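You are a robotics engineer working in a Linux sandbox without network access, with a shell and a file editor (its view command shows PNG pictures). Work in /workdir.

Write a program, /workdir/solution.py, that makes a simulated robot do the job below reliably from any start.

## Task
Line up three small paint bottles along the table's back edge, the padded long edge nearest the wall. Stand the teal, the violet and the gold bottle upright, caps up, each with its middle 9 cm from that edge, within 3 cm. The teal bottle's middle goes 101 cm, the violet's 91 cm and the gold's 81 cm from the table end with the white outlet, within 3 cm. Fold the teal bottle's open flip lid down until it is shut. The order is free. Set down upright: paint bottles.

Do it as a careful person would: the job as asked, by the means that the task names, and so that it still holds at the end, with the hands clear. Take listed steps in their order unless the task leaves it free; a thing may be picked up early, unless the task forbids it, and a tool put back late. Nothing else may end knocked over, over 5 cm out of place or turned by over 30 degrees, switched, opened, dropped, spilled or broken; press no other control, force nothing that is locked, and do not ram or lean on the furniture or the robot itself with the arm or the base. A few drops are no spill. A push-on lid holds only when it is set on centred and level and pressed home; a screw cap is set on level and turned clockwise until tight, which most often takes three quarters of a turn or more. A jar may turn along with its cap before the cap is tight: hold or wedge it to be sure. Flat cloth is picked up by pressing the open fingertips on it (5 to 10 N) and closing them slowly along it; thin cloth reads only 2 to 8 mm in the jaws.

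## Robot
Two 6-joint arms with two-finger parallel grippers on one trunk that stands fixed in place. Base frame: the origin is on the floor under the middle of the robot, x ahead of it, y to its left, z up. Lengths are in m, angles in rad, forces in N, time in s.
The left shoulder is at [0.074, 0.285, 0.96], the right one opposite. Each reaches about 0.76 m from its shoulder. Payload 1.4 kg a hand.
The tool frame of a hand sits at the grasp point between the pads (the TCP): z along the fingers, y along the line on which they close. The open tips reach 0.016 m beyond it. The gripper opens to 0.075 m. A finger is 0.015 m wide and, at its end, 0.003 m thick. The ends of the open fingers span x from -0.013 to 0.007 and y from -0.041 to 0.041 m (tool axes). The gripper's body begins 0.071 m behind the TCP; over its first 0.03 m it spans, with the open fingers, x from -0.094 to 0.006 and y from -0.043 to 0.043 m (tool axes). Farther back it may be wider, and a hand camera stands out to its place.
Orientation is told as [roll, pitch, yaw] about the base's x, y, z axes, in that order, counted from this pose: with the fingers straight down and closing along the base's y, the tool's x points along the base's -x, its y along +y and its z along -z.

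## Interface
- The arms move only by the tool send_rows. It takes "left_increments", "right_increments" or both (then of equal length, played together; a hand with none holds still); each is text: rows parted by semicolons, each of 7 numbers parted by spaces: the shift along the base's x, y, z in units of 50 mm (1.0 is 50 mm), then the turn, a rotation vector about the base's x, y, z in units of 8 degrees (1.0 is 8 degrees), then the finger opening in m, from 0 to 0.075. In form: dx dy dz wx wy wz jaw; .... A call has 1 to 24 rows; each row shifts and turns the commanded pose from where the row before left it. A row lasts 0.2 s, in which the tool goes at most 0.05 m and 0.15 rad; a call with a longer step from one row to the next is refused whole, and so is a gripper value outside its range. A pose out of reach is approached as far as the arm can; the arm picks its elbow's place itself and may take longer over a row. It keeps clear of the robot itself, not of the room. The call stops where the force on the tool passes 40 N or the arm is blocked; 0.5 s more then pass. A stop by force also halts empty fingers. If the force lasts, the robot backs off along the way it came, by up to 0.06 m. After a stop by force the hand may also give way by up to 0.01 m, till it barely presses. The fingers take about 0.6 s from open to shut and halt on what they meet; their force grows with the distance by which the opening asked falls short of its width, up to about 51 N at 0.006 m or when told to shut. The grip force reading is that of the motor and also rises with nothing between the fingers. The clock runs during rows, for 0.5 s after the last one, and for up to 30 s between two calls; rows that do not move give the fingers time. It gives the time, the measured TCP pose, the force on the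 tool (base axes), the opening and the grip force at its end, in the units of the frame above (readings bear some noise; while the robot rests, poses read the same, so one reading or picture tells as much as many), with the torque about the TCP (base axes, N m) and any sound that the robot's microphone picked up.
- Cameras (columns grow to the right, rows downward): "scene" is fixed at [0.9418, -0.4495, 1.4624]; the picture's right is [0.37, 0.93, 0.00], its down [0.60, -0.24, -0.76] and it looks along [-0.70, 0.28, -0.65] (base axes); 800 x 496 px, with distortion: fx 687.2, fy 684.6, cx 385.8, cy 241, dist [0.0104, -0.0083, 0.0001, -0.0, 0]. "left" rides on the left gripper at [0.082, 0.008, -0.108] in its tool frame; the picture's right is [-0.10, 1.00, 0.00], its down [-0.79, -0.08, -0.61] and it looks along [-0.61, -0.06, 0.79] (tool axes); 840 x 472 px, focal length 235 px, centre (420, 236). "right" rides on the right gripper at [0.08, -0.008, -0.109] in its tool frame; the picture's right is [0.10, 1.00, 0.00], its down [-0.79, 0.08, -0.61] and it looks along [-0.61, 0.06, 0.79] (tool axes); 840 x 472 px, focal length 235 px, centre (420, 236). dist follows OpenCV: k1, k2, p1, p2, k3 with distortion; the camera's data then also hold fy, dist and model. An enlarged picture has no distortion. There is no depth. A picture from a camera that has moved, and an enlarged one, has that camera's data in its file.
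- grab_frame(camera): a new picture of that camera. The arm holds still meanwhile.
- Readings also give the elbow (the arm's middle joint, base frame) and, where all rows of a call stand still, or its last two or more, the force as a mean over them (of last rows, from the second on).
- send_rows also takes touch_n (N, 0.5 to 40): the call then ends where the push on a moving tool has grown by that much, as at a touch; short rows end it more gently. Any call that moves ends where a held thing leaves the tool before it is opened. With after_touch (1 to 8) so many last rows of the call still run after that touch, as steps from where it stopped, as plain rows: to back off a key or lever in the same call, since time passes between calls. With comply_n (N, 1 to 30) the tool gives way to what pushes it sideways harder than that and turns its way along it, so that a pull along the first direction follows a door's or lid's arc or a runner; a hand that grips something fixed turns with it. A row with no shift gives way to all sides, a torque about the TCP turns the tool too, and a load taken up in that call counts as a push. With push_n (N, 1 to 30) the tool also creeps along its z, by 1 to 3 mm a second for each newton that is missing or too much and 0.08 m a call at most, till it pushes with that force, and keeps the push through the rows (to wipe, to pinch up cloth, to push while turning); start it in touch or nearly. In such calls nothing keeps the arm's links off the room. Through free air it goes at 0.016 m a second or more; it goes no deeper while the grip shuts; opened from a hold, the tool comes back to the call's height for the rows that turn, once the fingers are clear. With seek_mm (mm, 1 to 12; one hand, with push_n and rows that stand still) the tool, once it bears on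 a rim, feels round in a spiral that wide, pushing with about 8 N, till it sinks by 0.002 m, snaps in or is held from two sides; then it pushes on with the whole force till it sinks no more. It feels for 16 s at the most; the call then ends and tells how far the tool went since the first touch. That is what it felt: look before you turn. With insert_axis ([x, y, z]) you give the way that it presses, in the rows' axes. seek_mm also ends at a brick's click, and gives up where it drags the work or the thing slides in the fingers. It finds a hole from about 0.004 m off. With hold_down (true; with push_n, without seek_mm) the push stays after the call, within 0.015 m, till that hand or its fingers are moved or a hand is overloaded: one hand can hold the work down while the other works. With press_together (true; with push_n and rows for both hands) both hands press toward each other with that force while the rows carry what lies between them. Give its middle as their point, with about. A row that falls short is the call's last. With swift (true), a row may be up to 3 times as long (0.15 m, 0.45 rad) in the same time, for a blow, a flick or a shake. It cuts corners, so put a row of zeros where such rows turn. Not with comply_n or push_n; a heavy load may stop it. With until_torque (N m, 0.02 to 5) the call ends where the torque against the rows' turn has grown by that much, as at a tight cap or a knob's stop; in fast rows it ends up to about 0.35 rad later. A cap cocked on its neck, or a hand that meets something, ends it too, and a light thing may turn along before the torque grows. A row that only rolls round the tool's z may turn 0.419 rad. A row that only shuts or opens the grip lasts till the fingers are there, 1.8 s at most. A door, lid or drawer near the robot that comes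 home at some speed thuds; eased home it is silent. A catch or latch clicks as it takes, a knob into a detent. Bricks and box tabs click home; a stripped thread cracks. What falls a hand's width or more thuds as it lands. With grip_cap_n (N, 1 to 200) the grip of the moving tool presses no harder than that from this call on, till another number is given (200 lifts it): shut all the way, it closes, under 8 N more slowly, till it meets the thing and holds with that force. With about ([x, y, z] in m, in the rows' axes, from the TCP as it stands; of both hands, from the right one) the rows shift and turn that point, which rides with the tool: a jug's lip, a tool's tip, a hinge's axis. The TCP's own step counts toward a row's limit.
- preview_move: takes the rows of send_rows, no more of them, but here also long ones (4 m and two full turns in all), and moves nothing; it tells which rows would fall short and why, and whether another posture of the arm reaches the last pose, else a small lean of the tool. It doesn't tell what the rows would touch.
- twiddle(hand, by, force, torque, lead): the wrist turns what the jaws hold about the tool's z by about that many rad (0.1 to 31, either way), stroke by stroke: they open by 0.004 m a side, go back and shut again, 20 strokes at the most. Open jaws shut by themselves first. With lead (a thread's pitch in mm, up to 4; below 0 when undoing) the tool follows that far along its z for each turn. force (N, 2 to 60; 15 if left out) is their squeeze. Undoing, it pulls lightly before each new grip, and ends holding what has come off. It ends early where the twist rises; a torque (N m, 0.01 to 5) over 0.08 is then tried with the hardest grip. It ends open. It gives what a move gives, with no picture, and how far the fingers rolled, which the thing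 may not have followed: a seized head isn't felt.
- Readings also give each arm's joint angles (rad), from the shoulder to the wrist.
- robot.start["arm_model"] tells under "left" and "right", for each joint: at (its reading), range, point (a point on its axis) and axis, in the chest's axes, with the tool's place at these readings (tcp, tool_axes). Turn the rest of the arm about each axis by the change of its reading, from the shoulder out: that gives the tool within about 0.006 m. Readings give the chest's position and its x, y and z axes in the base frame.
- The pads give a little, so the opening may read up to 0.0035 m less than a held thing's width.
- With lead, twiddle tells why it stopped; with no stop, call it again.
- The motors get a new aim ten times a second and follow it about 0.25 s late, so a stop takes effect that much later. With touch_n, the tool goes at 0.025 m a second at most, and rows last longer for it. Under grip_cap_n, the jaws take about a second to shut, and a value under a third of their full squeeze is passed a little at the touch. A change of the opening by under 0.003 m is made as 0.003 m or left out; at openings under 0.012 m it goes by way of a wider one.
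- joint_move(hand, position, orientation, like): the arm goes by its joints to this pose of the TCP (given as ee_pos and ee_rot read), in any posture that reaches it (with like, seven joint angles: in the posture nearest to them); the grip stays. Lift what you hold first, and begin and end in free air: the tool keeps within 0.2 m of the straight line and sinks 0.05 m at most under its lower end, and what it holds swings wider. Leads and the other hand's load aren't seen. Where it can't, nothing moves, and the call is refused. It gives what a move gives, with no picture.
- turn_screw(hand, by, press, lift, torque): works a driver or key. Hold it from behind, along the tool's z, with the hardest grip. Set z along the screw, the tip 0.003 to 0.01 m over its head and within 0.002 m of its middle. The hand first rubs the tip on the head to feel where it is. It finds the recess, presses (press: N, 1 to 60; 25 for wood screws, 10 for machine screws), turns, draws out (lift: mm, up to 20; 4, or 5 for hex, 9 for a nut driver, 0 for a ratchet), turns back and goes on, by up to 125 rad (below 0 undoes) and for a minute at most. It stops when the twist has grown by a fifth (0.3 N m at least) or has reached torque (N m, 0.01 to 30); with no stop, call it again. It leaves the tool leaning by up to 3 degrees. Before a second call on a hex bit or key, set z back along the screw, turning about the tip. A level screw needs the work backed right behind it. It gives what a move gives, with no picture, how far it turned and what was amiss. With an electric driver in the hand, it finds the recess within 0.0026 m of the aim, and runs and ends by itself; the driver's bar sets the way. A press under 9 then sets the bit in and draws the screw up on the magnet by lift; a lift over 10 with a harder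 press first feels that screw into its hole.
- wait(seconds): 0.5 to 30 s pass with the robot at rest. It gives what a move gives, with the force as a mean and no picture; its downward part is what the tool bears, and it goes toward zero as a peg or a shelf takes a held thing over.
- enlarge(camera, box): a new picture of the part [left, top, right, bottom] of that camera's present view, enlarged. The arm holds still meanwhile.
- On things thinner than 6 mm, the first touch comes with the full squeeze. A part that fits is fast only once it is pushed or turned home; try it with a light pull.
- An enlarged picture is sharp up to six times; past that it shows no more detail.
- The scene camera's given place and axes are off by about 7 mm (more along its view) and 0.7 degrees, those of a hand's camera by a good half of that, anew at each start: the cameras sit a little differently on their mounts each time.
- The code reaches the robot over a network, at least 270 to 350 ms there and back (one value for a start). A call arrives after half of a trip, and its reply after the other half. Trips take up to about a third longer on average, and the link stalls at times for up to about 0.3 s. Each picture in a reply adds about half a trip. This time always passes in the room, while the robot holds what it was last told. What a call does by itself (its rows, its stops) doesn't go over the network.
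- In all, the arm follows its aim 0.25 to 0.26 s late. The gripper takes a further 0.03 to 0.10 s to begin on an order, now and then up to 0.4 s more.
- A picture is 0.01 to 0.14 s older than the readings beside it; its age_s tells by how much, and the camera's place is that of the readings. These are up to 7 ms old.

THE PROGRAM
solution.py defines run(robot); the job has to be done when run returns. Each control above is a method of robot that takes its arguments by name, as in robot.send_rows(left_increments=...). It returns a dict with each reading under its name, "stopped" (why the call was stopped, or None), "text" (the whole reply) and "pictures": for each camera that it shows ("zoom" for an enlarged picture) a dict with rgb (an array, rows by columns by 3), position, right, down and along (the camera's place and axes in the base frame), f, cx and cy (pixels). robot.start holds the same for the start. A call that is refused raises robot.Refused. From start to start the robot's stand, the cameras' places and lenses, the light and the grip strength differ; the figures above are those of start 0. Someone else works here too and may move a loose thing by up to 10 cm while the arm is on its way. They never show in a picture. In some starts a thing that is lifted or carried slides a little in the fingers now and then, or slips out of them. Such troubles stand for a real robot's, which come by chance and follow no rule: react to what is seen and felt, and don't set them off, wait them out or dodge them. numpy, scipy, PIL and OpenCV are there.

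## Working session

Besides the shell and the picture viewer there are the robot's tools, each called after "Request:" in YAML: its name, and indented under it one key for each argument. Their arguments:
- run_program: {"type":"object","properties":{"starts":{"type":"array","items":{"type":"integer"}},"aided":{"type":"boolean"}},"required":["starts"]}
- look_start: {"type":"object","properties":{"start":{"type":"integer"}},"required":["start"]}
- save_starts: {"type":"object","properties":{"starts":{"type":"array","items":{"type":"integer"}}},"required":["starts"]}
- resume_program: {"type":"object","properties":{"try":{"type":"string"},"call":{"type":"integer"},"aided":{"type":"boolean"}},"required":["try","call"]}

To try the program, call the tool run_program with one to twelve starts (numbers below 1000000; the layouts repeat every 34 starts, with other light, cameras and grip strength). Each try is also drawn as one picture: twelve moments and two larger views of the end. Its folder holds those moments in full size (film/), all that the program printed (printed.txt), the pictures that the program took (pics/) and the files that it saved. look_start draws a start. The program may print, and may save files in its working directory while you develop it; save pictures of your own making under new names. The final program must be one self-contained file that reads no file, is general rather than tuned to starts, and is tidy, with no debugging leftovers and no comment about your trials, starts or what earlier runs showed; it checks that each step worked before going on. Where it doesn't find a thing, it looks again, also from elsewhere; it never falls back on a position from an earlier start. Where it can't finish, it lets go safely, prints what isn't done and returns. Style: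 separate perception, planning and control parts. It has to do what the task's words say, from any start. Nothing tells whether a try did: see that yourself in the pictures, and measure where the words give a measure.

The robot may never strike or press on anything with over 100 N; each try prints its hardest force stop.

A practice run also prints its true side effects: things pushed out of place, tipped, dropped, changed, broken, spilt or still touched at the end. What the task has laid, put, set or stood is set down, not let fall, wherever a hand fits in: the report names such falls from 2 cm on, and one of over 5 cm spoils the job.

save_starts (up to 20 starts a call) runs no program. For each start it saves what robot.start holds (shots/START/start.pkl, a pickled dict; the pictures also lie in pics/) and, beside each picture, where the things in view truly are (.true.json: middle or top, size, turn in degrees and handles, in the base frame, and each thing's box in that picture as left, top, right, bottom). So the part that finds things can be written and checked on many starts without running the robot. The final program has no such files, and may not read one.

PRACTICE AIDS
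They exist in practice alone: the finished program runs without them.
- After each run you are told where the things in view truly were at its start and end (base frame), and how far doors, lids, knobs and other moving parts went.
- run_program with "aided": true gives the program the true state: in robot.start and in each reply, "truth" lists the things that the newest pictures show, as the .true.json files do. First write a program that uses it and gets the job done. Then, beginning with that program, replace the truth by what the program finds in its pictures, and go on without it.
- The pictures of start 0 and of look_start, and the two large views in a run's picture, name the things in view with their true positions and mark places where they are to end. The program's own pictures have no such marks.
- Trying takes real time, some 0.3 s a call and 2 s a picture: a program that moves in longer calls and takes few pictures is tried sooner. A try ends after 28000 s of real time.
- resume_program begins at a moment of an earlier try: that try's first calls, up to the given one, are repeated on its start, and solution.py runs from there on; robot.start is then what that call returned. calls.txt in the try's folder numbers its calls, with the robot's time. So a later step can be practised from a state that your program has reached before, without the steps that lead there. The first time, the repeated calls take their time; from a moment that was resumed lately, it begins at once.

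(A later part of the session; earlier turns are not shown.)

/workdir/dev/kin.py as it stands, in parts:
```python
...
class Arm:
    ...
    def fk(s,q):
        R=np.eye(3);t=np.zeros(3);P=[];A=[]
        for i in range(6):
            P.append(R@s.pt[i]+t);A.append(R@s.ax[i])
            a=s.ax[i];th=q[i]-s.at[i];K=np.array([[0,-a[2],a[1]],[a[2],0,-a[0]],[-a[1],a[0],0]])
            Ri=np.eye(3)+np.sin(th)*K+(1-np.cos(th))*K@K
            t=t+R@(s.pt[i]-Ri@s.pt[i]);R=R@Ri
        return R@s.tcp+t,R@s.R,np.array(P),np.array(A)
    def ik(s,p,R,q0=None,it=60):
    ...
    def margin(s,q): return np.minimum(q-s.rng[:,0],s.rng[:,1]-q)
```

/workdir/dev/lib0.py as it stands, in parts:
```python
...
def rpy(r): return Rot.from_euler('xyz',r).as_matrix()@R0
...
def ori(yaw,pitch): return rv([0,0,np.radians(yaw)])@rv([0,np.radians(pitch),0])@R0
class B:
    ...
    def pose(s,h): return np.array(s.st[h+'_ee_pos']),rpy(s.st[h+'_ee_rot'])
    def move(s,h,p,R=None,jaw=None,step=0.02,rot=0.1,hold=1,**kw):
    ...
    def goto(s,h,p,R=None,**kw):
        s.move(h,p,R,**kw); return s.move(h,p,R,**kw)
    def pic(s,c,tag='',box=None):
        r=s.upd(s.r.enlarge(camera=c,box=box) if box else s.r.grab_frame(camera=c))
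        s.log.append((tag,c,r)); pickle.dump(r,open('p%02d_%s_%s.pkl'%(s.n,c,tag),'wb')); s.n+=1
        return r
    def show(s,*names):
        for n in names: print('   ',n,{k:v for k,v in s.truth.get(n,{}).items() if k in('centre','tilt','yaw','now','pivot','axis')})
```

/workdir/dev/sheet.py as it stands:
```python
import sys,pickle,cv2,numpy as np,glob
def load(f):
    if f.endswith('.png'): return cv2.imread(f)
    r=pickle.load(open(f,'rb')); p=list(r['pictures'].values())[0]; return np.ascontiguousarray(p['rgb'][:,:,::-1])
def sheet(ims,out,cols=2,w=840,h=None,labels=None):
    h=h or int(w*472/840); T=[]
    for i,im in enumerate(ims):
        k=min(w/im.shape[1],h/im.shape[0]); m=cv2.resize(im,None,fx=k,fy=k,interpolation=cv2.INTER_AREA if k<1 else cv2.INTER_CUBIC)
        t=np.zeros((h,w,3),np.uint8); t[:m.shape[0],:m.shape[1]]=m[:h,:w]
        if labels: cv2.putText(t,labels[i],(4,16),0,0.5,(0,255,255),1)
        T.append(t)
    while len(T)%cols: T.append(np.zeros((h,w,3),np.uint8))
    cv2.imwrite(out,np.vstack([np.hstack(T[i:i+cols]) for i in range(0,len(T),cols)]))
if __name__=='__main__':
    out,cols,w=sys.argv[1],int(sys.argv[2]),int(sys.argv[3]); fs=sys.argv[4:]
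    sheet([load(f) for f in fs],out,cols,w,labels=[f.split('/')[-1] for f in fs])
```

View /workdir/my/r1.png

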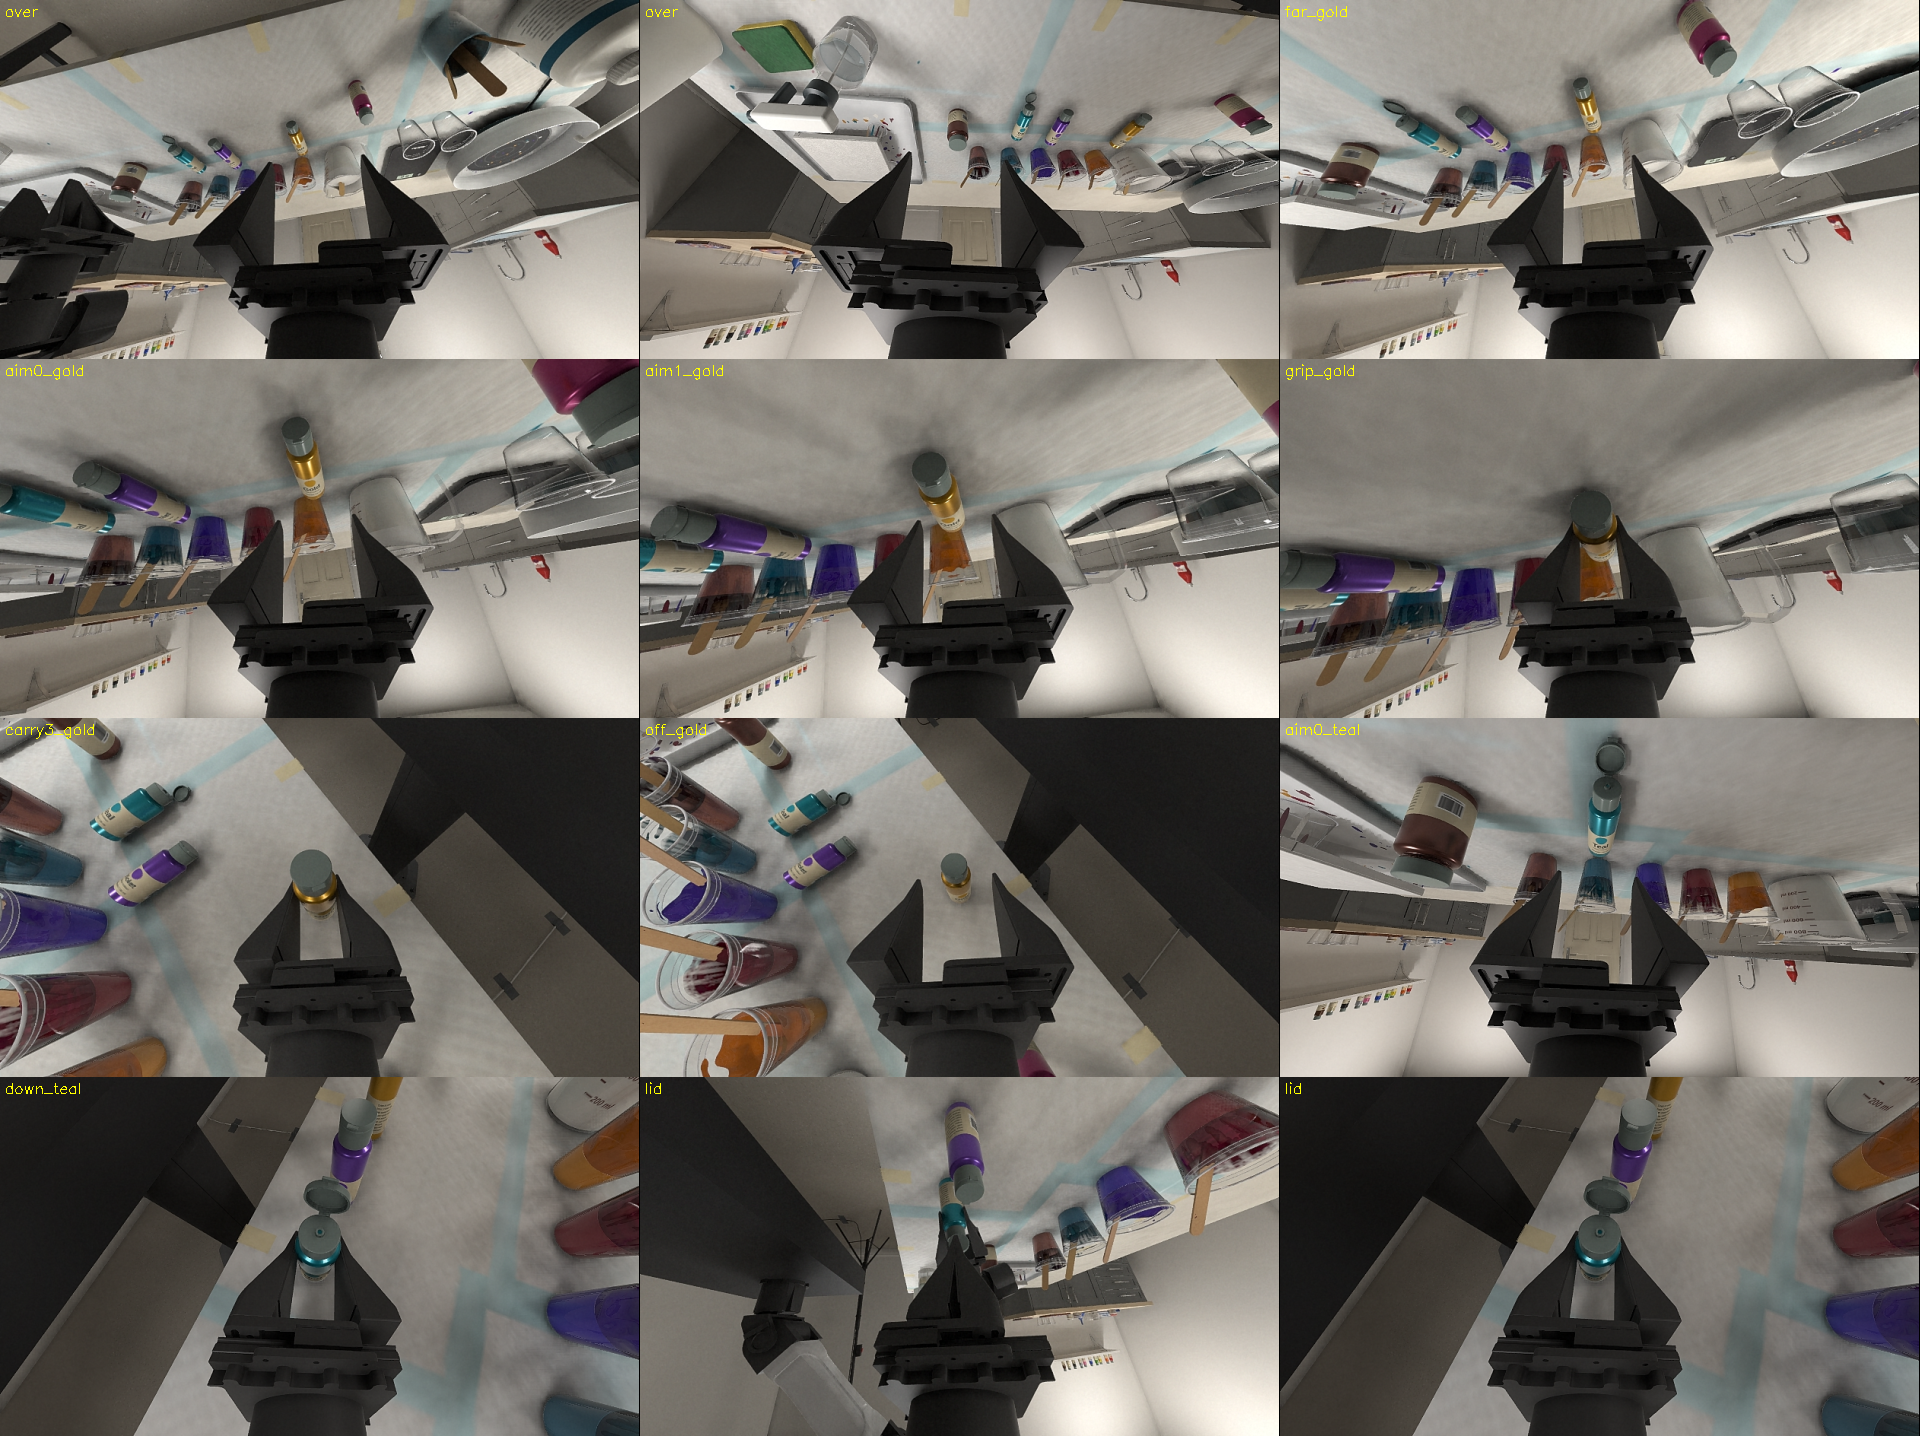

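```bash
cd /workdir; cat > /tmp/k1.py <<'E'
import sys; sys.path.insert(0,'dev')
from kin import *; from lib0 import ori
np.set_printoptions(precision=3,suppress=True,linewidth=200)
st=pickle.load(open('shots/1/start.pkl','rb'))
print(st['arm_model']['left'])
A=Arm(st,'left')
for g in ([0.35,-0.15],[0.35,-0.10],[0.40,-0.10],[0.35,0.0]):
  for psi in (-50,-70,-90):
    for pit in (-50,-70,-80):
        u=np.array([np.cos(np.radians(psi)),np.sin(np.radians(psi)),0])
        o=[]
        for b in (-0.06,0.0):
            q,e=A.ik(np.array([*g,0.88])+b*u,ori(psi,pit),np.array([-0.8,1,1,0,0,0.]))
            o.append((round(e,4),A.margin(q).min().round(2),A.margin(q).argmin()))
        print(g,psi,pit,q,o,A.fk(q)[2][4])
E
python /tmp/k1.py | sed 's/np.float64//g;s/np.int64//g'; tail -5 runs/004_start1/calls.txt | cut -c1-200; sed -n 36,40p runs/004_start1/calls.txt | cut -c1-200; cat dev/e4.py
```

```text
{'at': [0.54489, 0.2796, 0.0, 1.62001, 1.23046, 1.57568, 0.54524], 'range': [[-2.58309, 3.01942], [-1.53589, 2.05949], [0.0, 0.0], [0.03491, 3.05433], [-1.53589, 1.53589], [0.03491, 3.10669], [-2.05949, 2.05949]], 'point': [[0.06, 0.3, -0.0409], [0.0771, 0.2896, 0.0], [0.0771, 0.2896, 0.0], [0.1394, 0.2519, 0.2537], [0.3543, 0.1216, 0.2314], [0.3888, 0.1007, 0.1579], [0.3554, 0.1211, 0.1221]], 'axis': [[0.0, 0.0, -1.0], [0.5183, 0.8552, 0.0], [0.0, 0.0, 0.0], [0.5183, 0.8552, 0.0], [0.5183, 0.8552, 0.0], [0.8552, -0.5183, 0.0115], [-0.0123, 0.0018, 0.9999]], 'slides': [False, False, False, False, False, False, False], 'tcp': [0.3131, 0.1209, -0.0094], 'tool_axes': [[-0.9999, -0.0004, -0.0123], [-0.0004, 1.0, -0.0018], [0.0123, -0.0018, -0.9999]]}
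[0.35, -0.15] -50 -50 [ 1.027  0.547  1.746 -0.019  1.689  0.1  ] [((0.0), (1.01), (2)), ((0.0), (1.31), (2))] [ 0.299 -0.096  1.051]
[0.35, -0.15] -50 -70 [ 1.043  0.53   2.097 -0.703  1.731  0.059] [((0.0), (0.69), (2)), ((0.0), (0.83), (3))] [ 0.266 -0.054  1.015]
[0.35, -0.15] -50 -80 [ 1.05   0.607  2.198 -1.058  1.745  0.031] [((0.0), (0.34), (3)), ((0.0), (0.48), (3))] [ 0.253 -0.036  0.991]
[0.35, -0.15] -70 -50 [ 0.948  0.555  1.731  0.002  1.362 -0.178] [((0.0), (1.04), (2)), ((0.0), (1.32), (2))] [ 0.331 -0.078  1.05 ]
[0.35, -0.15] -70 -70 [ 0.92   0.538  2.08  -0.683  1.288 -0.106] [((0.0), (0.71), (2)), ((0.0), (0.85), (3))] [ 0.31  -0.028  1.015]
[0.35, -0.15] -70 -80 [ 0.908  0.614  2.18  -1.041  1.262 -0.056] [((0.0), (0.37), (3)), ((0.0), (0.5), (3))] [ 0.301 -0.009  0.991]
[0.35, -0.15] -90 -50 [ 0.88   0.62   1.597  0.181  1.061 -0.488] [((0.0), (0.96), (4)), ((0.0), (1.03), (4))] [ 0.369 -0.073  1.047]
[0.35, -0.15] -90 -70 [ 0.817  0.597  1.938 -0.501  0.872 -0.311] [((0.0), (0.74), (4)), ((0.0), (0.84), (4))] [ 0.362 -0.022  1.014]
[0.35, -0.15] -90 -80 [ 0.792  0.669  2.039 -0.895  0.807 -0.17 ] [((0.0), (0.58), (3)), ((0.0), (0.64), (3))] [ 0.357 -0.001  0.991]
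[0.35, -0.1] -50 -50 [ 0.961  0.409  1.962 -0.1    1.639  0.057] [((0.0), (0.82), (2)), ((0.0), (1.09), (2))] [ 0.301 -0.045  1.051]
[0.35, -0.1] -50 -70 [ 0.972  0.418  2.294 -0.79   1.664  0.034] [((0.0), (0.5), (2)), ((0.0), (0.75), (3))] [ 0.267 -0.003  1.015]
[0.35, -0.1] -50 -80 [ 0.976  0.517  2.391 -1.161  1.673  0.018] [((0.0), (0.24), (3)), ((0.0), (0.37), (3))] [0.253 0.014 0.991]
[0.35, -0.1] -70 -50 [ 0.875  0.424  1.931 -0.057  1.308 -0.228] [((0.0), (0.87), (2)), ((0.0), (1.12), (2))] [ 0.333 -0.027  1.05 ]
[0.35, -0.1] -70 -70 [ 0.836  0.433  2.258 -0.746  1.209 -0.138] [((0.0), (0.56), (2)), ((0.0), (0.79), (3))] [0.311 0.022 1.015]
[0.35, -0.1] -70 -80 [ 0.819  0.53   2.354 -1.124  1.175 -0.074] [((0.0), (0.3), (3)), ((0.0), (0.41), (3))] [0.302 0.041 0.991]
[0.35, -0.1] -90 -50 [ 0.804  0.495  1.792  0.146  1.01  -0.555] [((0.0), (-1.62), (3)), ((0.0), (0.98), (4))] [ 0.371 -0.022  1.046]
[0.35, -0.1] -90 -70 [ 0.728  0.495  2.102 -0.526  0.794 -0.366] [((0.0), (-2.05), (3)), ((0.0), (0.76), (4))] [0.364 0.029 1.013]
[0.35, -0.1] -90 -80 [ 0.699  0.584  2.2   -0.946  0.717 -0.204] [((0.0), (0.55), (4)), ((0.0), (0.59), (3))] [0.358 0.049 0.99 ]
[0.4, -0.1] -50 -50 [ 0.865  0.509  1.809 -0.049  1.565 -0.005] [((0.0), (0.95), (2)), ((0.0), (1.25), (2))] [ 0.353 -0.043  1.051]
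[0.4, -0.1] -50 -70 [ 0.864  0.499  2.155 -0.734  1.563 -0.003] [((0.0), (0.63), (2)), ((0.0), (0.8), (3))] [ 0.318 -0.002  1.015]
[0.4, -0.1] -50 -80 [ 0.864  0.581  2.254 -1.09   1.562 -0.002] [((0.0), (0.3), (3)), ((0.0), (0.45), (3))] [0.304 0.014 0.991]
[0.4, -0.1] -70 -50 [ 0.787  0.537  1.752  0.029  1.242 -0.29 ] [((0.0), (1.04), (2)), ((0.0), (1.21), (4))] [ 0.385 -0.026  1.05 ]
[0.4, -0.1] -70 -70 [ 0.742  0.526  2.091 -0.657  1.122 -0.176] [((0.0), (0.73), (2)), ((0.0), (0.88), (3))] [0.363 0.023 1.015]
[0.4, -0.1] -70 -80 [ 0.724  0.606  2.19  -1.027  1.081 -0.094] [((0.0), (0.4), (3)), ((0.0), (0.51), (3))] [0.352 0.042 0.991]
[0.4, -0.1] -90 -50 [ 0.724  0.626  1.573  0.274  0.96  -0.628] [((0.0), (0.86), (4)), ((0.0), (0.92), (4))] [ 0.423 -0.021  1.045]
[0.4, -0.1] -90 -70 [ 0.65   0.603  1.901 -0.392  0.726 -0.422] [((0.0), (0.59), (4)), ((0.0), (0.69), (4))] [0.416 0.029 1.012]
[0.4, -0.1] -90 -80 [ 0.622  0.674  2.006 -0.816  0.643 -0.238] [((0.0), (0.49), (4)), ((0.0), (0.61), (4))] [0.409 0.049 0.99 ]
[0.35, 0.0] -50 -50 [ 0.78   0.156  2.305 -0.189  1.5   -0.059] [((0.0), (0.52), (2)), ((0.0), (0.75), (2))] [0.304 0.058 1.051]
[0.35, 0.0] -50 -70 [ 0.766  0.208  2.621 -0.907  1.471 -0.036] [((0.0), (0.2), (2)), ((0.0), (0.43), (2))] [0.269 0.099 1.015]
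[0.35, 0.0] -50 -80 [ 0.76   0.368  2.716 -1.338  1.46  -0.02 ] [((0.0), (0.06), (3)), ((0.0), (0.2), (3))] [0.255 0.115 0.991]
[0.35, 0.0] -70 -50 [ 0.679  0.195  2.237 -0.085  1.164 -0.37 ] [((0.0), (0.63), (2)), ((0.0), (0.82), (2))] [0.338 0.076 1.049]
[0.35, 0.0] -70 -70 [ 0.605  0.243  2.537 -0.789  0.997 -0.238] [((0.0), (0.34), (2)), ((0.0), (0.52), (2))] [0.315 0.124 1.014]
[0.35, 0.0] -70 -80 [ 0.575  0.39   2.63  -1.232  0.935 -0.13 ] [((0.0), (0.24), (2)), ((0.0), (0.3), (3))] [0.304 0.142 0.991]
[0.35, 0.0] -90 -50 [ 0.606  0.834  1.761 -3.191 -0.89   2.393] [((0.0), (-1.66), (3)), ((0.0), (-1.65), (3))] [0.323 0.118 0.998]
[0.35, 0.0] -90 -70 [ 0.501  0.894  1.782 -3.598 -0.602  2.583] [((0.0), (-2.0), (3)), ((0.0), (-2.06), (3))] [0.329 0.153 0.947]
[0.35, 0.0] -90 -80 [ 0.46   0.435  2.434 -0.921  0.49  -0.337] [((0.0), (-2.28), (3)), ((0.0), (0.46), (4))] [0.363 0.15  0.989]
36 42.4 s grab_frame
37 45.1 s send_rows
38 45.4 s grab_frame
39 45.9 s enlarge
40 46.4 s grab_frame
36 42.4 s grab_frame
37 45.1 s send_rows
38 45.4 s grab_frame
39 45.9 s enlarge
40 46.4 s grab_frame
import sys
def run(robot):
    out=open('log.txt','w',buffering=1)
    so=sys.stdout; sys.stdout=out
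    try: run2(robot)
    finally: sys.stdout=so
def run2(robot):
    b=B(robot); b.jaw['right']=0.0
    b.pic('scene','s')
    l=b.truth['teal bottle lid']; piv=np.array(l['pivot']); ax=np.array(l['axis']); ax[2]=0; ax/=np.linalg.norm(ax)
    u=np.cross([0,0,1],ax); print(piv,u)
    yaw=np.degrees(np.arctan2(u[1],u[0])); R=ori(yaw,-45); tip=np.array([0.003,0.012,0.016]); Z=np.array([0,0,1.])
    b.pic('scene','s');b.show('teal bottle lid','teal paint bottle')
    b.move('left',[0.3,0.12,1.0],ori(-30,-20),jaw=0.0)
    def at(d,h): return piv+u*d+Z*h-R@tip
    b.goto('left',at(-0.05,0.06),R)
    b.goto('left',at(-0.02,0.018),R); b.pic('right','b',[300,40,560,260]); b.show('teal bottle lid','teal paint bottle')
    for d,h in((0.0,0.018),(0.018,0.016)):
        r=b.goto('left',at(d,h),R,step=0.003); b.pic('right','c',[300,40,560,260]); b.show('teal bottle lid','teal paint bottle')
    b.move('left',at(0.02,0.006),R,step=0.002); b.pic('left','c',[300,100,560,320]); b.show('teal bottle lid','teal paint bottle')
    for k in range(12):
        p,_=b.pose('left')
        r=b.move('left',p-Z*0.003,None,step=0.002,hold=3); print(r['text'].split('chest axes')[1][70:],[k for k in r if k not in robot.start],r.get('left_mean force')); b.pic('left','d',[300,100,560,320]); b.show('teal bottle lid','teal paint bottle')
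        if b.truth['teal bottle lid']['now']<1: break
    b.move('left',b.pose('left')[0]+Z*0.04,None); b.goto('left',at(-0.03,0.03),R); b.pic('left','e',[300,100,560,320]); b.pic('right','e',[300,40,560,260]); b.show('teal bottle lid','teal paint bottle')
```

```bash
cd /workdir; cat > dev/e6.py <<'E'
import sys
def run(robot):
    out=open('log.txt','w',buffering=1)
    so=sys.stdout; sys.stdout=out
    try: run2(robot)
    finally: sys.stdout=so
def run2(robot):
    b=B(robot); b.jaw['right']=0.0
    b.pic('scene','s')
    l=b.truth['teal bottle lid']; piv=np.array(l['pivot']); ax=np.array(l['axis']); ax[2]=0; ax/=np.linalg.norm(ax)
    u=np.cross([0,0,1],ax); print(piv,u, b.pose('left'),b.pose('right'))
    yaw=np.degrees(np.arctan2(u[1],u[0])); R=ori(yaw,-70); tip=np.array([0.007,0.0,0.016]); Z=np.array([0,0,1.])
    b.move('left',[0.3,0.12,1.0],ori(-30,-30),jaw=0.008)
    def at(d,h): return piv+u*d+Z*h-R@tip
    b.goto('left',at(-0.05,0.07),R)
    b.goto('left',at(-0.035,0.03),R); b.pic('right','b'); b.pic('left','b'); b.pic('right','b',[300,40,560,260]); b.pic('left','b',[300,100,560,320]); b.show('teal bottle lid','teal paint bottle')
E
cat dev/lib0.py dev/e6.py > solution.py
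```

```text
(no output)
```

Request:
resume_program:
  try: "runs/004_start1"
  call: 38
  aided: true

```text
start 1: the program ran to its end; ended at 58 s after 10 calls; force stops 0; side effects: bottle teal is still touched; picture: runs/009_start1/film.png
truly, at the start (base frame, m): teal paint bottle middle [0.547, -0.161, 0.779], turned 92.0 degrees; padded table back top [0.385, 0.0, 0.762], turned 90.0 degrees; teal bottle lid middle [0.482, -0.163, 0.765], turned to 87.5 degrees (shut 0.0, open 150.0); violet paint bottle middle [0.558, -0.057, 0.778], turned 94.0 degrees; gold paint bottle middle [0.555, 0.145, 0.778], turned 92.0 degrees; teal bottle cap middle [0.503, -0.162, 0.78], turned 92.0 degrees; berry bottle lid middle [0.45, 0.3, 0.863], turned to -0.0 degrees (shut 0.0, open 150.0); berry bottle cap middle [0.45, 0.3, 0.853], turned 90.0 degrees; gold bottle lid middle [0.501, 0.143, 0.778], turned to 0.0 degrees (shut 0.0, open 150.0); violet bottle lid middle [0.505, -0.061, 0.778], turned to 0.0 degrees (shut 0.0, open 150.0); gold bottle cap middle [0.511, 0.143, 0.778], turned 92.0 degrees; berry paint bottle middle [0.45, 0.3, 0.81], turned 90.0 degrees; violet bottle cap middle [0.515, -0.06, 0.778], turned 94.0 degrees; copper jar cap middle [0.55, -0.33, 0.856], turned 90.0 degrees; copper paint jar middle [0.55, -0.33, 0.811], turned 90.0 degrees; clean stir stick middle [0.393, 0.427, 0.839], turned 21.0 degrees
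truly, at the end (base frame, m): teal paint bottle middle [0.405, -0.103, 0.811], turned 21.0 degrees; padded table back top [0.385, 0.0, 0.762], turned 90.0 degrees; teal bottle lid middle [0.404, -0.09, 0.876], turned to 85.7 degrees (shut 0.0, open 150.0); violet paint bottle middle [0.558, -0.057, 0.778], turned 94.0 degrees; gold paint bottle middle [0.555, 0.145, 0.778], turned 92.0 degrees; teal bottle cap middle [0.408, -0.103, 0.854], turned 21.0 degrees; violet bottle lid middle [0.505, -0.061, 0.778], turned to 0.0 degrees (shut 0.0, open 150.0); violet bottle cap middle [0.515, -0.06, 0.778], turned 94.0 degrees; gold bottle lid middle [0.501, 0.143, 0.778], turned to 0.0 degrees (shut 0.0, open 150.0); gold bottle cap middle [0.511, 0.143, 0.778], turned 92.0 degrees; violet stir stick middle [0.667, -0.075, 0.831], turned -19.0 degrees; copper paint jar middle [0.55, -0.33, 0.811], turned 90.0 degrees; copper jar cap middle [0.55, -0.33, 0.856], turned 90.0 degrees; violet paint cup middle [0.674, -0.056, 0.806], turned 90.0 degrees; teal paint cup middle [0.679, -0.154, 0.806], turned 90.0 degrees; teal stir stick middle [0.678, -0.173, 0.83], turned -2.0 degrees
truly, parts that move: teal bottle lid turns from 0 (shut) to 150 (open) degrees: 87.5 at the start, 85.7 to 87.5 on the way, 85.7 at the end; berry bottle lid turns from 0 (shut) to 150 (open) degrees: -0 at the start, -0 to -0 on the way, -0 at the end; gold bottle lid turns from 0 (shut) to 150 (open) degrees: 0 at the start, 0 to 0 on the way, 0 at the end; violet bottle lid turns from 0 (shut) to 150 (open) degrees: 0 at the start, 0 to 0 on the way, 0 at the end
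```

```bash
cd /workdir; cat runs/009_start1/log.txt | cut -c1-220; python dev/sheet.py my/a.png 2 840 runs/009_start1/p0[1-4]*.pkl
```

```text
[ 0.404 -0.091  0.862] [ 0.361  -0.9326  0.    ] (array([0.2756, 0.3497, 1.0381]), array([[-0.8769, -0.4801,  0.0259],
       [-0.4802,  0.8772,  0.0028],
       [-0.024 , -0.01  , -0.9997]])) (array([ 0.4002, -0.1003,  0.8174]), array([[-0.2176,  0.9412, -0.2584],
       [ 0.5947,  0.3378,  0.7295],
       [ 0.7739,  0.0051, -0.6333]]))
t=49.5 left to [0.3  0.12 1.  ] err mm [-0.9  1.5  3.1] deg [-0.5  0.1  0.3] F [-0.1, 1.2, 0.2] w 0.0081 0.1 stop None []
t=52.5 left to [ 0.3814 -0.0326  0.9441] err mm [-2.1 -0.3 -1.6] deg [ 0.7 -0.4  0.4] F [-2.7, 0.3, 1.0] w 0.0081 0.1 stop None []
t=53.7 left to [ 0.3814 -0.0326  0.9441] err mm [-1.   0.3 -2.7] deg [ 0.  -0.2 -0.3] F [-2.5, 1.4, 0.2] w 0.0081 0.1 stop None []
t=55.3 left to [ 0.3868 -0.0466  0.9041] err mm [0.7 1.9 1.1] deg [-0.   0.3 -0.4] F [-1.9, 2.5, 2.0] w 0.0081 0.1 stop None []
t=56.5 left to [ 0.3868 -0.0466  0.9041] err mm [ 1.  -0.3  0.6] deg [-0.2  0.1 -0.2] F [-1.7, 2.6, -0.2] w 0.0081 0.1 stop None []
    teal bottle lid {'centre': [0.404, -0.09, 0.876], 'axis': [-0.93, -0.36, 0.06], 'pivot': [0.403, -0.091, 0.862], 'now': 85.7}
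    teal paint bottle {'centre': [0.405, -0.103, 0.811], 'yaw': 21.0, 'tilt': 4}
```

View /workdir/my/a.png

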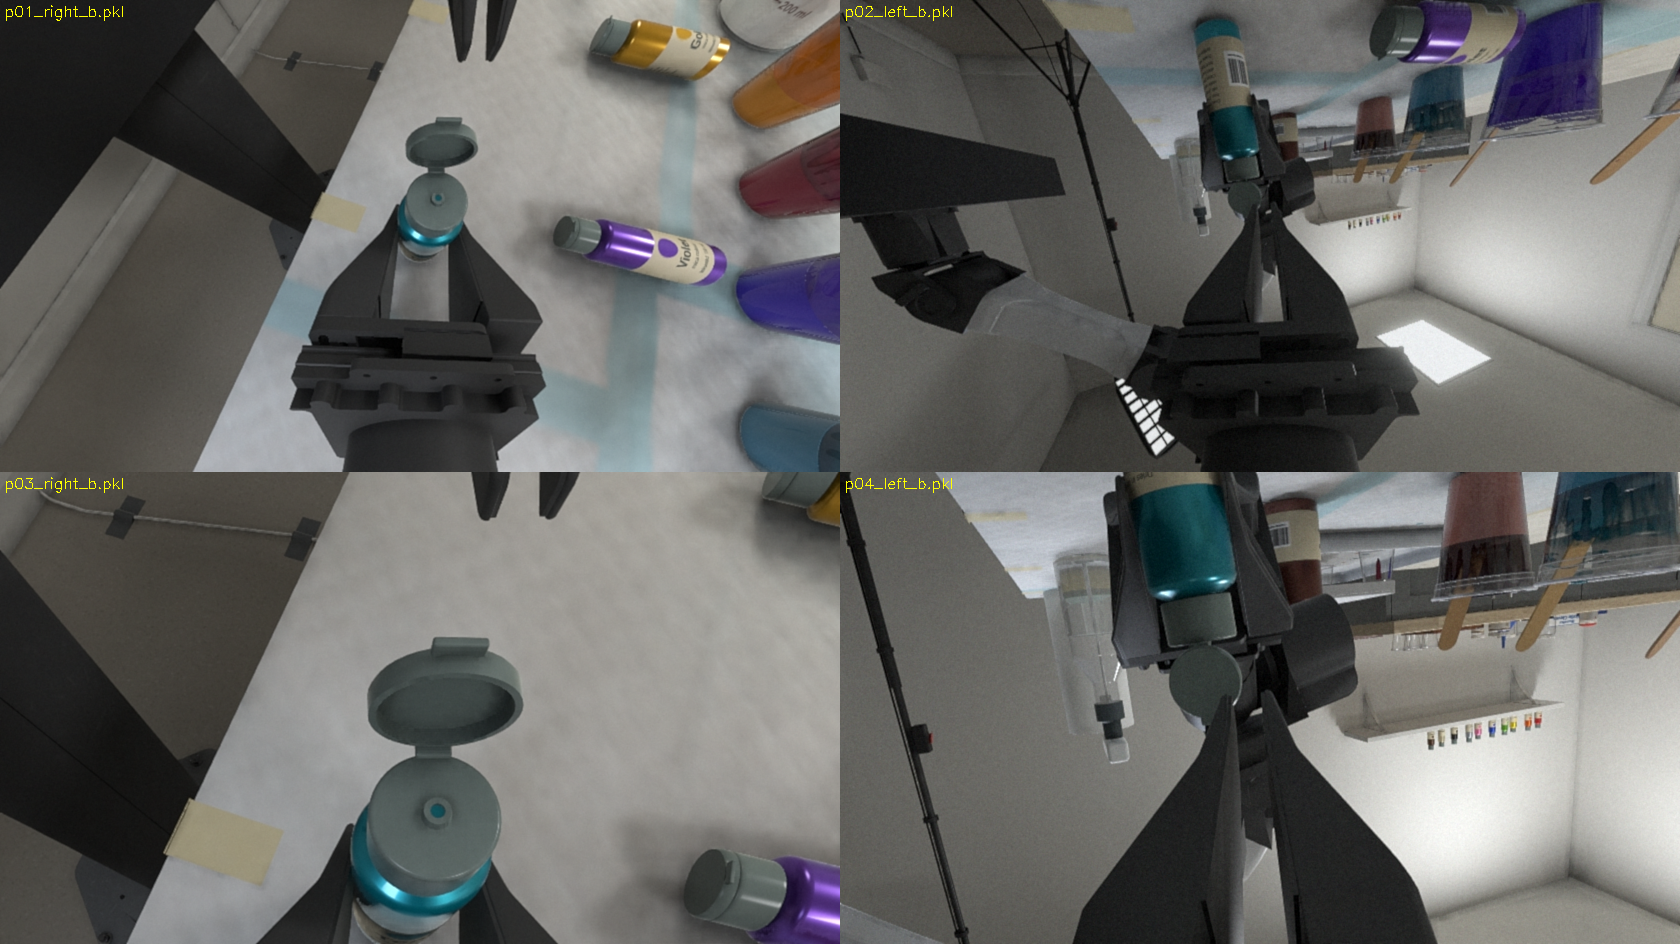

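```bash
cd /workdir; cat > /tmp/k2.py <<'E'
import sys; sys.path.insert(0,'dev')
from lib0 import *
r=pickle.load(open('runs/009_start1/p04_left_b.pkl','rb')); p=r['pictures']['zoom']; print(p['rgb'].shape,p['f'],p['cx'],p['cy'])
C=np.array([p['right'],p['down'],p['along']]).T; o=np.array(p['position'])
def pt(u,v,z): return o+C@np.array([(u-p['cx'])/p['f']*z,(v-p['cy'])/p['f']*z,z])
print('lid',pt(365,210,0.026*p['f']/72),'tips',pt(388,224,.144),pt(428,220,.144))
print(np.array(r['left_ee_pos'])+rpy(r['left_ee_rot'])@[0.007,0,0.016])
E
python /tmp/k2.py
```

```text
(472, 840, 3) 504.5 398.5 291.8
lid [ 0.3945 -0.0997  0.8921] tips [ 0.3903 -0.0594  0.8909] [ 0.4012 -0.0559  0.8909]Traceback (most recent call last):
  File "/tmp/k2.py", line 7, in <module>
    print(np.array(r['left_ee_pos'])+rpy(r['left_ee_rot'])@[0.007,0,0.016])
                   ~^^^^^^^^^^^^^^^
KeyError: 'left_ee_pos'
```

```bash
cd /workdir; cat > dev/e6.py <<'E'
import sys
def run(robot):
    out=open('log.txt','w',buffering=1)
    so=sys.stdout; sys.stdout=out
    try: run2(robot)
    finally: sys.stdout=so
def run2(robot):
    b=B(robot); b.jaw['right']=0.0; b.jaw['left']=0.008
    piv=np.array([ 0.404,-0.091,0.862]); u=np.array([0.361,-0.9326,0]); off=np.array([0.014,0.010,-0.017])
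    yaw=np.degrees(np.arctan2(u[1],u[0])); R=ori(yaw,-70); tip=np.array([0.007,0.0,0.016]); Z=np.array([0,0,1.])
    def at(d,h): return piv+u*d+Z*h-R@tip-off
    def look(t):
        b.pic('right',t,[300,40,560,260]); b.pic('left',t,[250,0,590,240]); b.show('teal bottle lid','teal paint bottle')
    b.goto('left',at(-0.015,0.015),R); look('a')
    b.goto('left',at(0.012,0.015),R,step=0.004); look('b')
    b.goto('left',at(0.036,0.013),R,step=0.004); look('c')
    P=at(0.036,0.013); cmd=np.zeros(3)
    for k in range(14):
        p,_=b.pose('left'); e=P-p; e[2]=0
        r=b.move('left',p-Z*0.005+e*1.2,None,step=0.002,hold=3); print(r['text'].split('chest axes')[1][70:],[k for k in r if k not in robot.start],r.get('left_mean force'),'xy',((b.pose('left')[0]-P)*1e3).round(1))
        b.pic('left','d',[250,0,590,240]); b.show('teal bottle lid','teal paint bottle')
        if b.truth['teal bottle lid']['now']<1: break
    look('e')
E
cat dev/lib0.py dev/e6.py > solution.py; tail -8 runs/009_start1/calls.txt
```

```text
41 52.5 s send_rows
42 53.7 s send_rows
43 55.3 s send_rows
44 56.5 s send_rows
45 56.8 s grab_frame
46 57.3 s grab_frame
47 57.7 s enlarge
48 58.2 s enlarge
```

Request:
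resume_program:
  try: "runs/009_start1"
  call: 44
  aided: true

```text
start 1: the program ran to its end; ended at 105 s after 42 calls; force stops 0; side effects: bottle teal is still touched; bottle teal lid is still touched; picture: runs/010_start1/film.png
truly, at the start (base frame, m): teal paint bottle middle [0.547, -0.161, 0.779], turned 92.0 degrees; padded table back top [0.385, 0.0, 0.762], turned 90.0 degrees; teal bottle lid middle [0.482, -0.163, 0.765], turned to 87.5 degrees (shut 0.0, open 150.0); violet paint bottle middle [0.558, -0.057, 0.778], turned 94.0 degrees; gold paint bottle middle [0.555, 0.145, 0.778], turned 92.0 degrees; teal bottle cap middle [0.503, -0.162, 0.78], turned 92.0 degrees; berry bottle lid middle [0.45, 0.3, 0.863], turned to -0.0 degrees (shut 0.0, open 150.0); berry bottle cap middle [0.45, 0.3, 0.853], turned 90.0 degrees; gold bottle lid middle [0.501, 0.143, 0.778], turned to 0.0 degrees (shut 0.0, open 150.0); violet bottle lid middle [0.505, -0.061, 0.778], turned to 0.0 degrees (shut 0.0, open 150.0); gold bottle cap middle [0.511, 0.143, 0.778], turned 92.0 degrees; berry paint bottle middle [0.45, 0.3, 0.81], turned 90.0 degrees; violet bottle cap middle [0.515, -0.06, 0.778], turned 94.0 degrees; copper jar cap middle [0.55, -0.33, 0.856], turned 90.0 degrees; copper paint jar middle [0.55, -0.33, 0.811], turned 90.0 degrees; clean stir stick middle [0.393, 0.427, 0.839], turned 21.0 degrees
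truly, at the end (base frame, m): teal paint bottle middle [0.405, -0.104, 0.811], turned 22.0 degrees; padded table back top [0.385, 0.0, 0.762], turned 90.0 degrees; teal bottle lid middle [0.409, -0.106, 0.866], turned to 6.2 degrees (shut 0.0, open 150.0); violet paint bottle middle [0.558, -0.057, 0.778], turned 94.0 degrees; gold paint bottle middle [0.555, 0.145, 0.778], turned 92.0 degrees; teal bottle cap middle [0.408, -0.105, 0.854], turned 22.0 degrees; violet bottle lid middle [0.505, -0.061, 0.778], turned to 0.0 degrees (shut 0.0, open 150.0); violet bottle cap middle [0.515, -0.06, 0.778], turned 94.0 degrees; copper jar cap middle [0.55, -0.33, 0.856], turned 90.0 degrees; copper paint jar middle [0.55, -0.33, 0.811], turned 90.0 degrees; violet stir stick middle [0.667, -0.075, 0.831], turned -19.0 degrees; gold bottle lid middle [0.501, 0.143, 0.778], turned to 0.0 degrees (shut 0.0, open 150.0); teal stir stick middle [0.678, -0.173, 0.83], turned -2.0 degrees; violet paint cup middle [0.674, -0.056, 0.806], turned 90.0 degrees; gold bottle cap middle [0.511, 0.143, 0.778], turned 92.0 degrees; teal paint cup middle [0.679, -0.154, 0.806], turned 90.0 degrees
truly, parts that move: teal bottle lid turns from 0 (shut) to 150 (open) degrees: 87.5 at the start, 6.1 to 87.5 on the way, 6.2 at the end; berry bottle lid turns from 0 (shut) to 150 (open) degrees: -0 at the start, -0 to -0 on the way, -0 at the end; gold bottle lid turns from 0 (shut) to 150 (open) degrees: 0 at the start, 0 to 0 on the way, 0 at the end; violet bottle lid turns from 0 (shut) to 150 (open) degrees: 0 at the start, 0 to 0 on the way, 0 at the end
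```

```bash
cd /workdir; d=runs/010_start1; cat $d/log.txt | sed -e "s/'axis.*'now'/now/; s/ left to \[[^]]*\]//" | cut -c1-260; python dev/sheet.py my/a.png 4 480 $d/p*.pkl
```

```text
t=57.9 err mm [ 1.  -0.7  1.8] deg [-0.5 -0.3  0.2] F [-2.1, 2.7, 0.5] w 0.0081 0.1 stop None []
t=59.1 err mm [ 0.4 -1.4 -0.2] deg [ 0.2 -0.2  0.2] F [0.1, -0.7, -0.2] w 0.0081 0.1 stop None []
    teal bottle lid {'centre': [0.404, -0.09, 0.876], now: 85.7}
    teal paint bottle {'centre': [0.405, -0.103, 0.811], 'yaw': 21.0, 'tilt': 4}
t=62.4 err mm [ 0.1  1.1 -0.2] deg [-0.1 -0.3  0.1] F [-2.0, 3.2, 1.2] w 0.0081 0.0 stop None []
t=63.6 err mm [ 0.8 -0.4  1.1] deg [-0.  -0.   0.1] F [-2.0, 3.1, 1.5] w 0.0081 0.0 stop None []
    teal bottle lid {'centre': [0.408, -0.1, 0.871], now: 34.8}
    teal paint bottle {'centre': [0.405, -0.103, 0.811], 'yaw': 21.0, 'tilt': 4}
t=66.8 err mm [-1.  -0.3  0.9] deg [-0.   0.1 -0.1] F [-4.6, 4.4, 1.3] w 0.0081 0.1 stop None []
t=68.0 err mm [-0.4 -0.8  0. ] deg [-0.1  0.1 -0.1] F [-2.6, 2.1, 0.9] w 0.0081 0.1 stop None []
    teal bottle lid {'centre': [0.408, -0.102, 0.869], now: 23.4}
    teal paint bottle {'centre': [0.405, -0.103, 0.811], 'yaw': 21.0, 'tilt': 4}
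t=70.9 err mm [ 0.3 -1.3  1. ] deg [-0.   0.  -0.1] F [-0.2, 1.8, 2.1] w 0.0081 0.1 stop None []
 ['left_mean force', 'right_mean force'] [-0.7, 0.58, 2.1] xy [ 0.4 -1.1 -4. ]
    teal bottle lid {'centre': [0.408, -0.102, 0.869], now: 22.0}
    teal paint bottle {'centre': [0.405, -0.103, 0.811], 'yaw': 21.0, 'tilt': 4}
t=73.4 err mm [ 1.4 -1.5  2.9] deg [-0.2 -0.2  0.1] F [0.5, -0.2, 1.9] w 0.0081 0.0 stop None []
 ['left_mean force', 'right_mean force'] [0.28, -0.12, 2.35] xy [ 1.4 -1.3 -6.1]
    teal bottle lid {'centre': [0.408, -0.102, 0.868], now: 17.3}
    teal paint bottle {'centre': [0.405, -0.103, 0.811], 'yaw': 21.0, 'tilt': 4}
t=75.8 err mm [ 1.6 -1.   1.5] deg [-0.3 -0.3  0.1] F [-0.2, -0.4, 2.3] w 0.0081 0.0 stop None []
 ['left_mean force', 'right_mean force'] [0.3, -0.25, 2.46] xy [ 1.4 -0.7 -9.6]
    teal bottle lid {'centre': [0.408, -0.103, 0.866], now: 10.4}
    teal paint bottle {'centre': [0.405, -0.103, 0.811], 'yaw': 21.0, 'tilt': 4}
t=78.3 err mm [ 1.  -0.8  3.9] deg [-0.6 -0.6  0.1] F [0.5, -0.4, 2.8] w 0.0081 0.0 stop None []
 ['left_mean force', 'right_mean force'] [0.19, -0.58, 3.34] xy [  0.8  -0.6 -10.7]
    teal bottle lid {'centre': [0.408, -0.103, 0.866], now: 8.0}
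    teal paint bottle {'centre': [0.405, -0.103, 0.811], 'yaw': 21.0, 'tilt': 4}
t=80.7 err mm [ 0.5 -1.6  4.6] deg [-0.5 -0.4 -0.1] F [0.9, 0.3, 3.9] w 0.0081 0.0 stop None []
 ['left_mean force', 'right_mean force'] [-0.02, 0.43, 3.99] xy [  0.4  -1.5 -11.1]
    teal bottle lid {'centre': [0.408, -0.103, 0.866], now: 7.7}
    teal paint bottle {'centre': [0.405, -0.103, 0.811], 'yaw': 21.0, 'tilt': 4}
t=83.2 err mm [ 1.7 -2.6  4. ] deg [-0.7 -0.6 -0.2] F [0.7, 0.6, 2.7] w 0.0081 0.0 stop None []
 ['left_mean force', 'right_mean force'] [0.17, -0.2, 4.2] xy [  1.7  -2.3 -12.1]
    teal bottle lid {'centre': [0.408, -0.103, 0.866], now: 7.6}
    teal paint bottle {'centre': [0.405, -0.103, 0.811], 'yaw': 21.0, 'tilt': 4}
t=85.8 err mm [ 1.9 -2.   5. ] deg [-0.7 -0.7  0. ] F [1.6, -1.0, 4.7] w 0.0081 0.0 stop None []
 ['left_mean force', 'right_mean force'] [0.64, -1.02, 4.09] xy [  1.6  -1.5 -12.1]
    teal bottle lid {'centre': [0.408, -0.103, 0.866], now: 7.6}
    teal paint bottle {'centre': [0.405, -0.103, 0.811], 'yaw': 21.0, 'tilt': 4}
t=88.3 err mm [ 1.3 -2.   5.1] deg [-0.7 -0.7 -0.1] F [0.0, -1.7, 5.1] w 0.0081 0.1 stop None []
 ['left_mean force', 'right_mean force'] [0.02, -0.3, 5.37] xy [  1.   -1.7 -12. ]
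    teal bottle lid {'centre': [0.408, -0.103, 0.866], now: 7.2}
    teal paint bottle {'centre': [0.405, -0.103, 0.811], 'yaw': 21.0, 'tilt': 4}
t=90.7 err mm [ 1.2 -1.6  4.8] deg [-0.6 -0.6  0.1] F [-0.9, 0.1, 5.3] w 0.0081 0.0 stop None []
 ['left_mean force', 'right_mean force'] [-0.51, -0.63, 5.72] xy [  1.   -1.2 -12.2]
    teal bottle lid {'centre': [0.408, -0.103, 0.866], now: 7.1}
    teal paint bottle {'centre': [0.405, -0.103, 0.811], 'yaw': 21.0, 'tilt': 4}
t=93.2 err mm [ 0.9 -1.3  4.4] deg [-0.7 -0.6 -0.3] F [-1.2, -0.6, 6.1] w 0.0081 0.0 stop None []
 ['left_mean force', 'right_mean force'] [-0.61, 0.16, 6.72] xy [  0.7  -1.  -12.8]
    teal bottle lid {'centre': [0.408, -0.103, 0.866], now: 6.8}
    teal paint bottle {'centre': [0.405, -0.103, 0.811], 'yaw': 21.0, 'tilt': 4}
t=95.7 err mm [ 0.5 -1.5  4.6] deg [-0.6 -0.5 -0.1] F [0.2, 0.8, 7.1] w 0.0081 0.3 stop None []
 ['left_mean force', 'right_mean force'] [-1.49, 1.13, 7.49] xy [  0.4  -1.3 -13.2]
    teal bottle lid {'centre': [0.408, -0.104, 0.866], now: 6.5}
    teal paint bottle {'centre': [0.405, -0.103, 0.811], 'yaw': 21.0, 'tilt': 4}
t=98.2 err mm [ 0.7 -1.8  4.6] deg [-0.8 -0.7 -0.3] F [-2.9, 1.3, 7.5] w 0.0083 0.6 stop None []
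 ['left_mean force', 'right_mean force'] [-1.67, 1.15, 8.21] xy [  0.7  -1.5 -13.6]
    teal bottle lid {'centre': [0.409, -0.104, 0.865], now: 6.3}
    teal paint bottle {'centre': [0.405, -0.104, 0.811], 'yaw': 22.0, 'tilt': 4}
t=100.6 err mm [ 1.  -2.3  5. ] deg [-0.8 -0.7 -0.1] F [-0.9, -0.3, 7.8] w 0.0081 0.5 stop None []
 ['left_mean force', 'right_mean force'] [-1.06, 0.21, 8.07] xy [  0.9  -2.  -13.6]
    teal bottle lid {'centre': [0.409, -0.105, 0.866], now: 6.3}
    teal paint bottle {'centre': [0.405, -0.104, 0.811], 'yaw': 22.0, 'tilt': 4}
t=103.1 err mm [ 0.9 -2.4  4.7] deg [-0.7 -0.6 -0.2] F [-1.0, 1.5, 9.2] w 0.0083 0.1 stop None []
 ['left_mean force', 'right_mean force'] [-1.73, 0.25, 9.17] xy [  0.8  -2.  -13.9]
    teal bottle lid {'centre': [0.409, -0.106, 0.865], now: 6.1}
    teal paint bottle {'centre': [0.405, -0.104, 0.811], 'yaw': 22.0, 'tilt': 4}
    teal bottle lid {'centre': [0.409, -0.106, 0.866], now: 6.2}
    teal paint bottle {'centre': [0.405, -0.104, 0.811], 'yaw': 22.0, 'tilt': 4}
```

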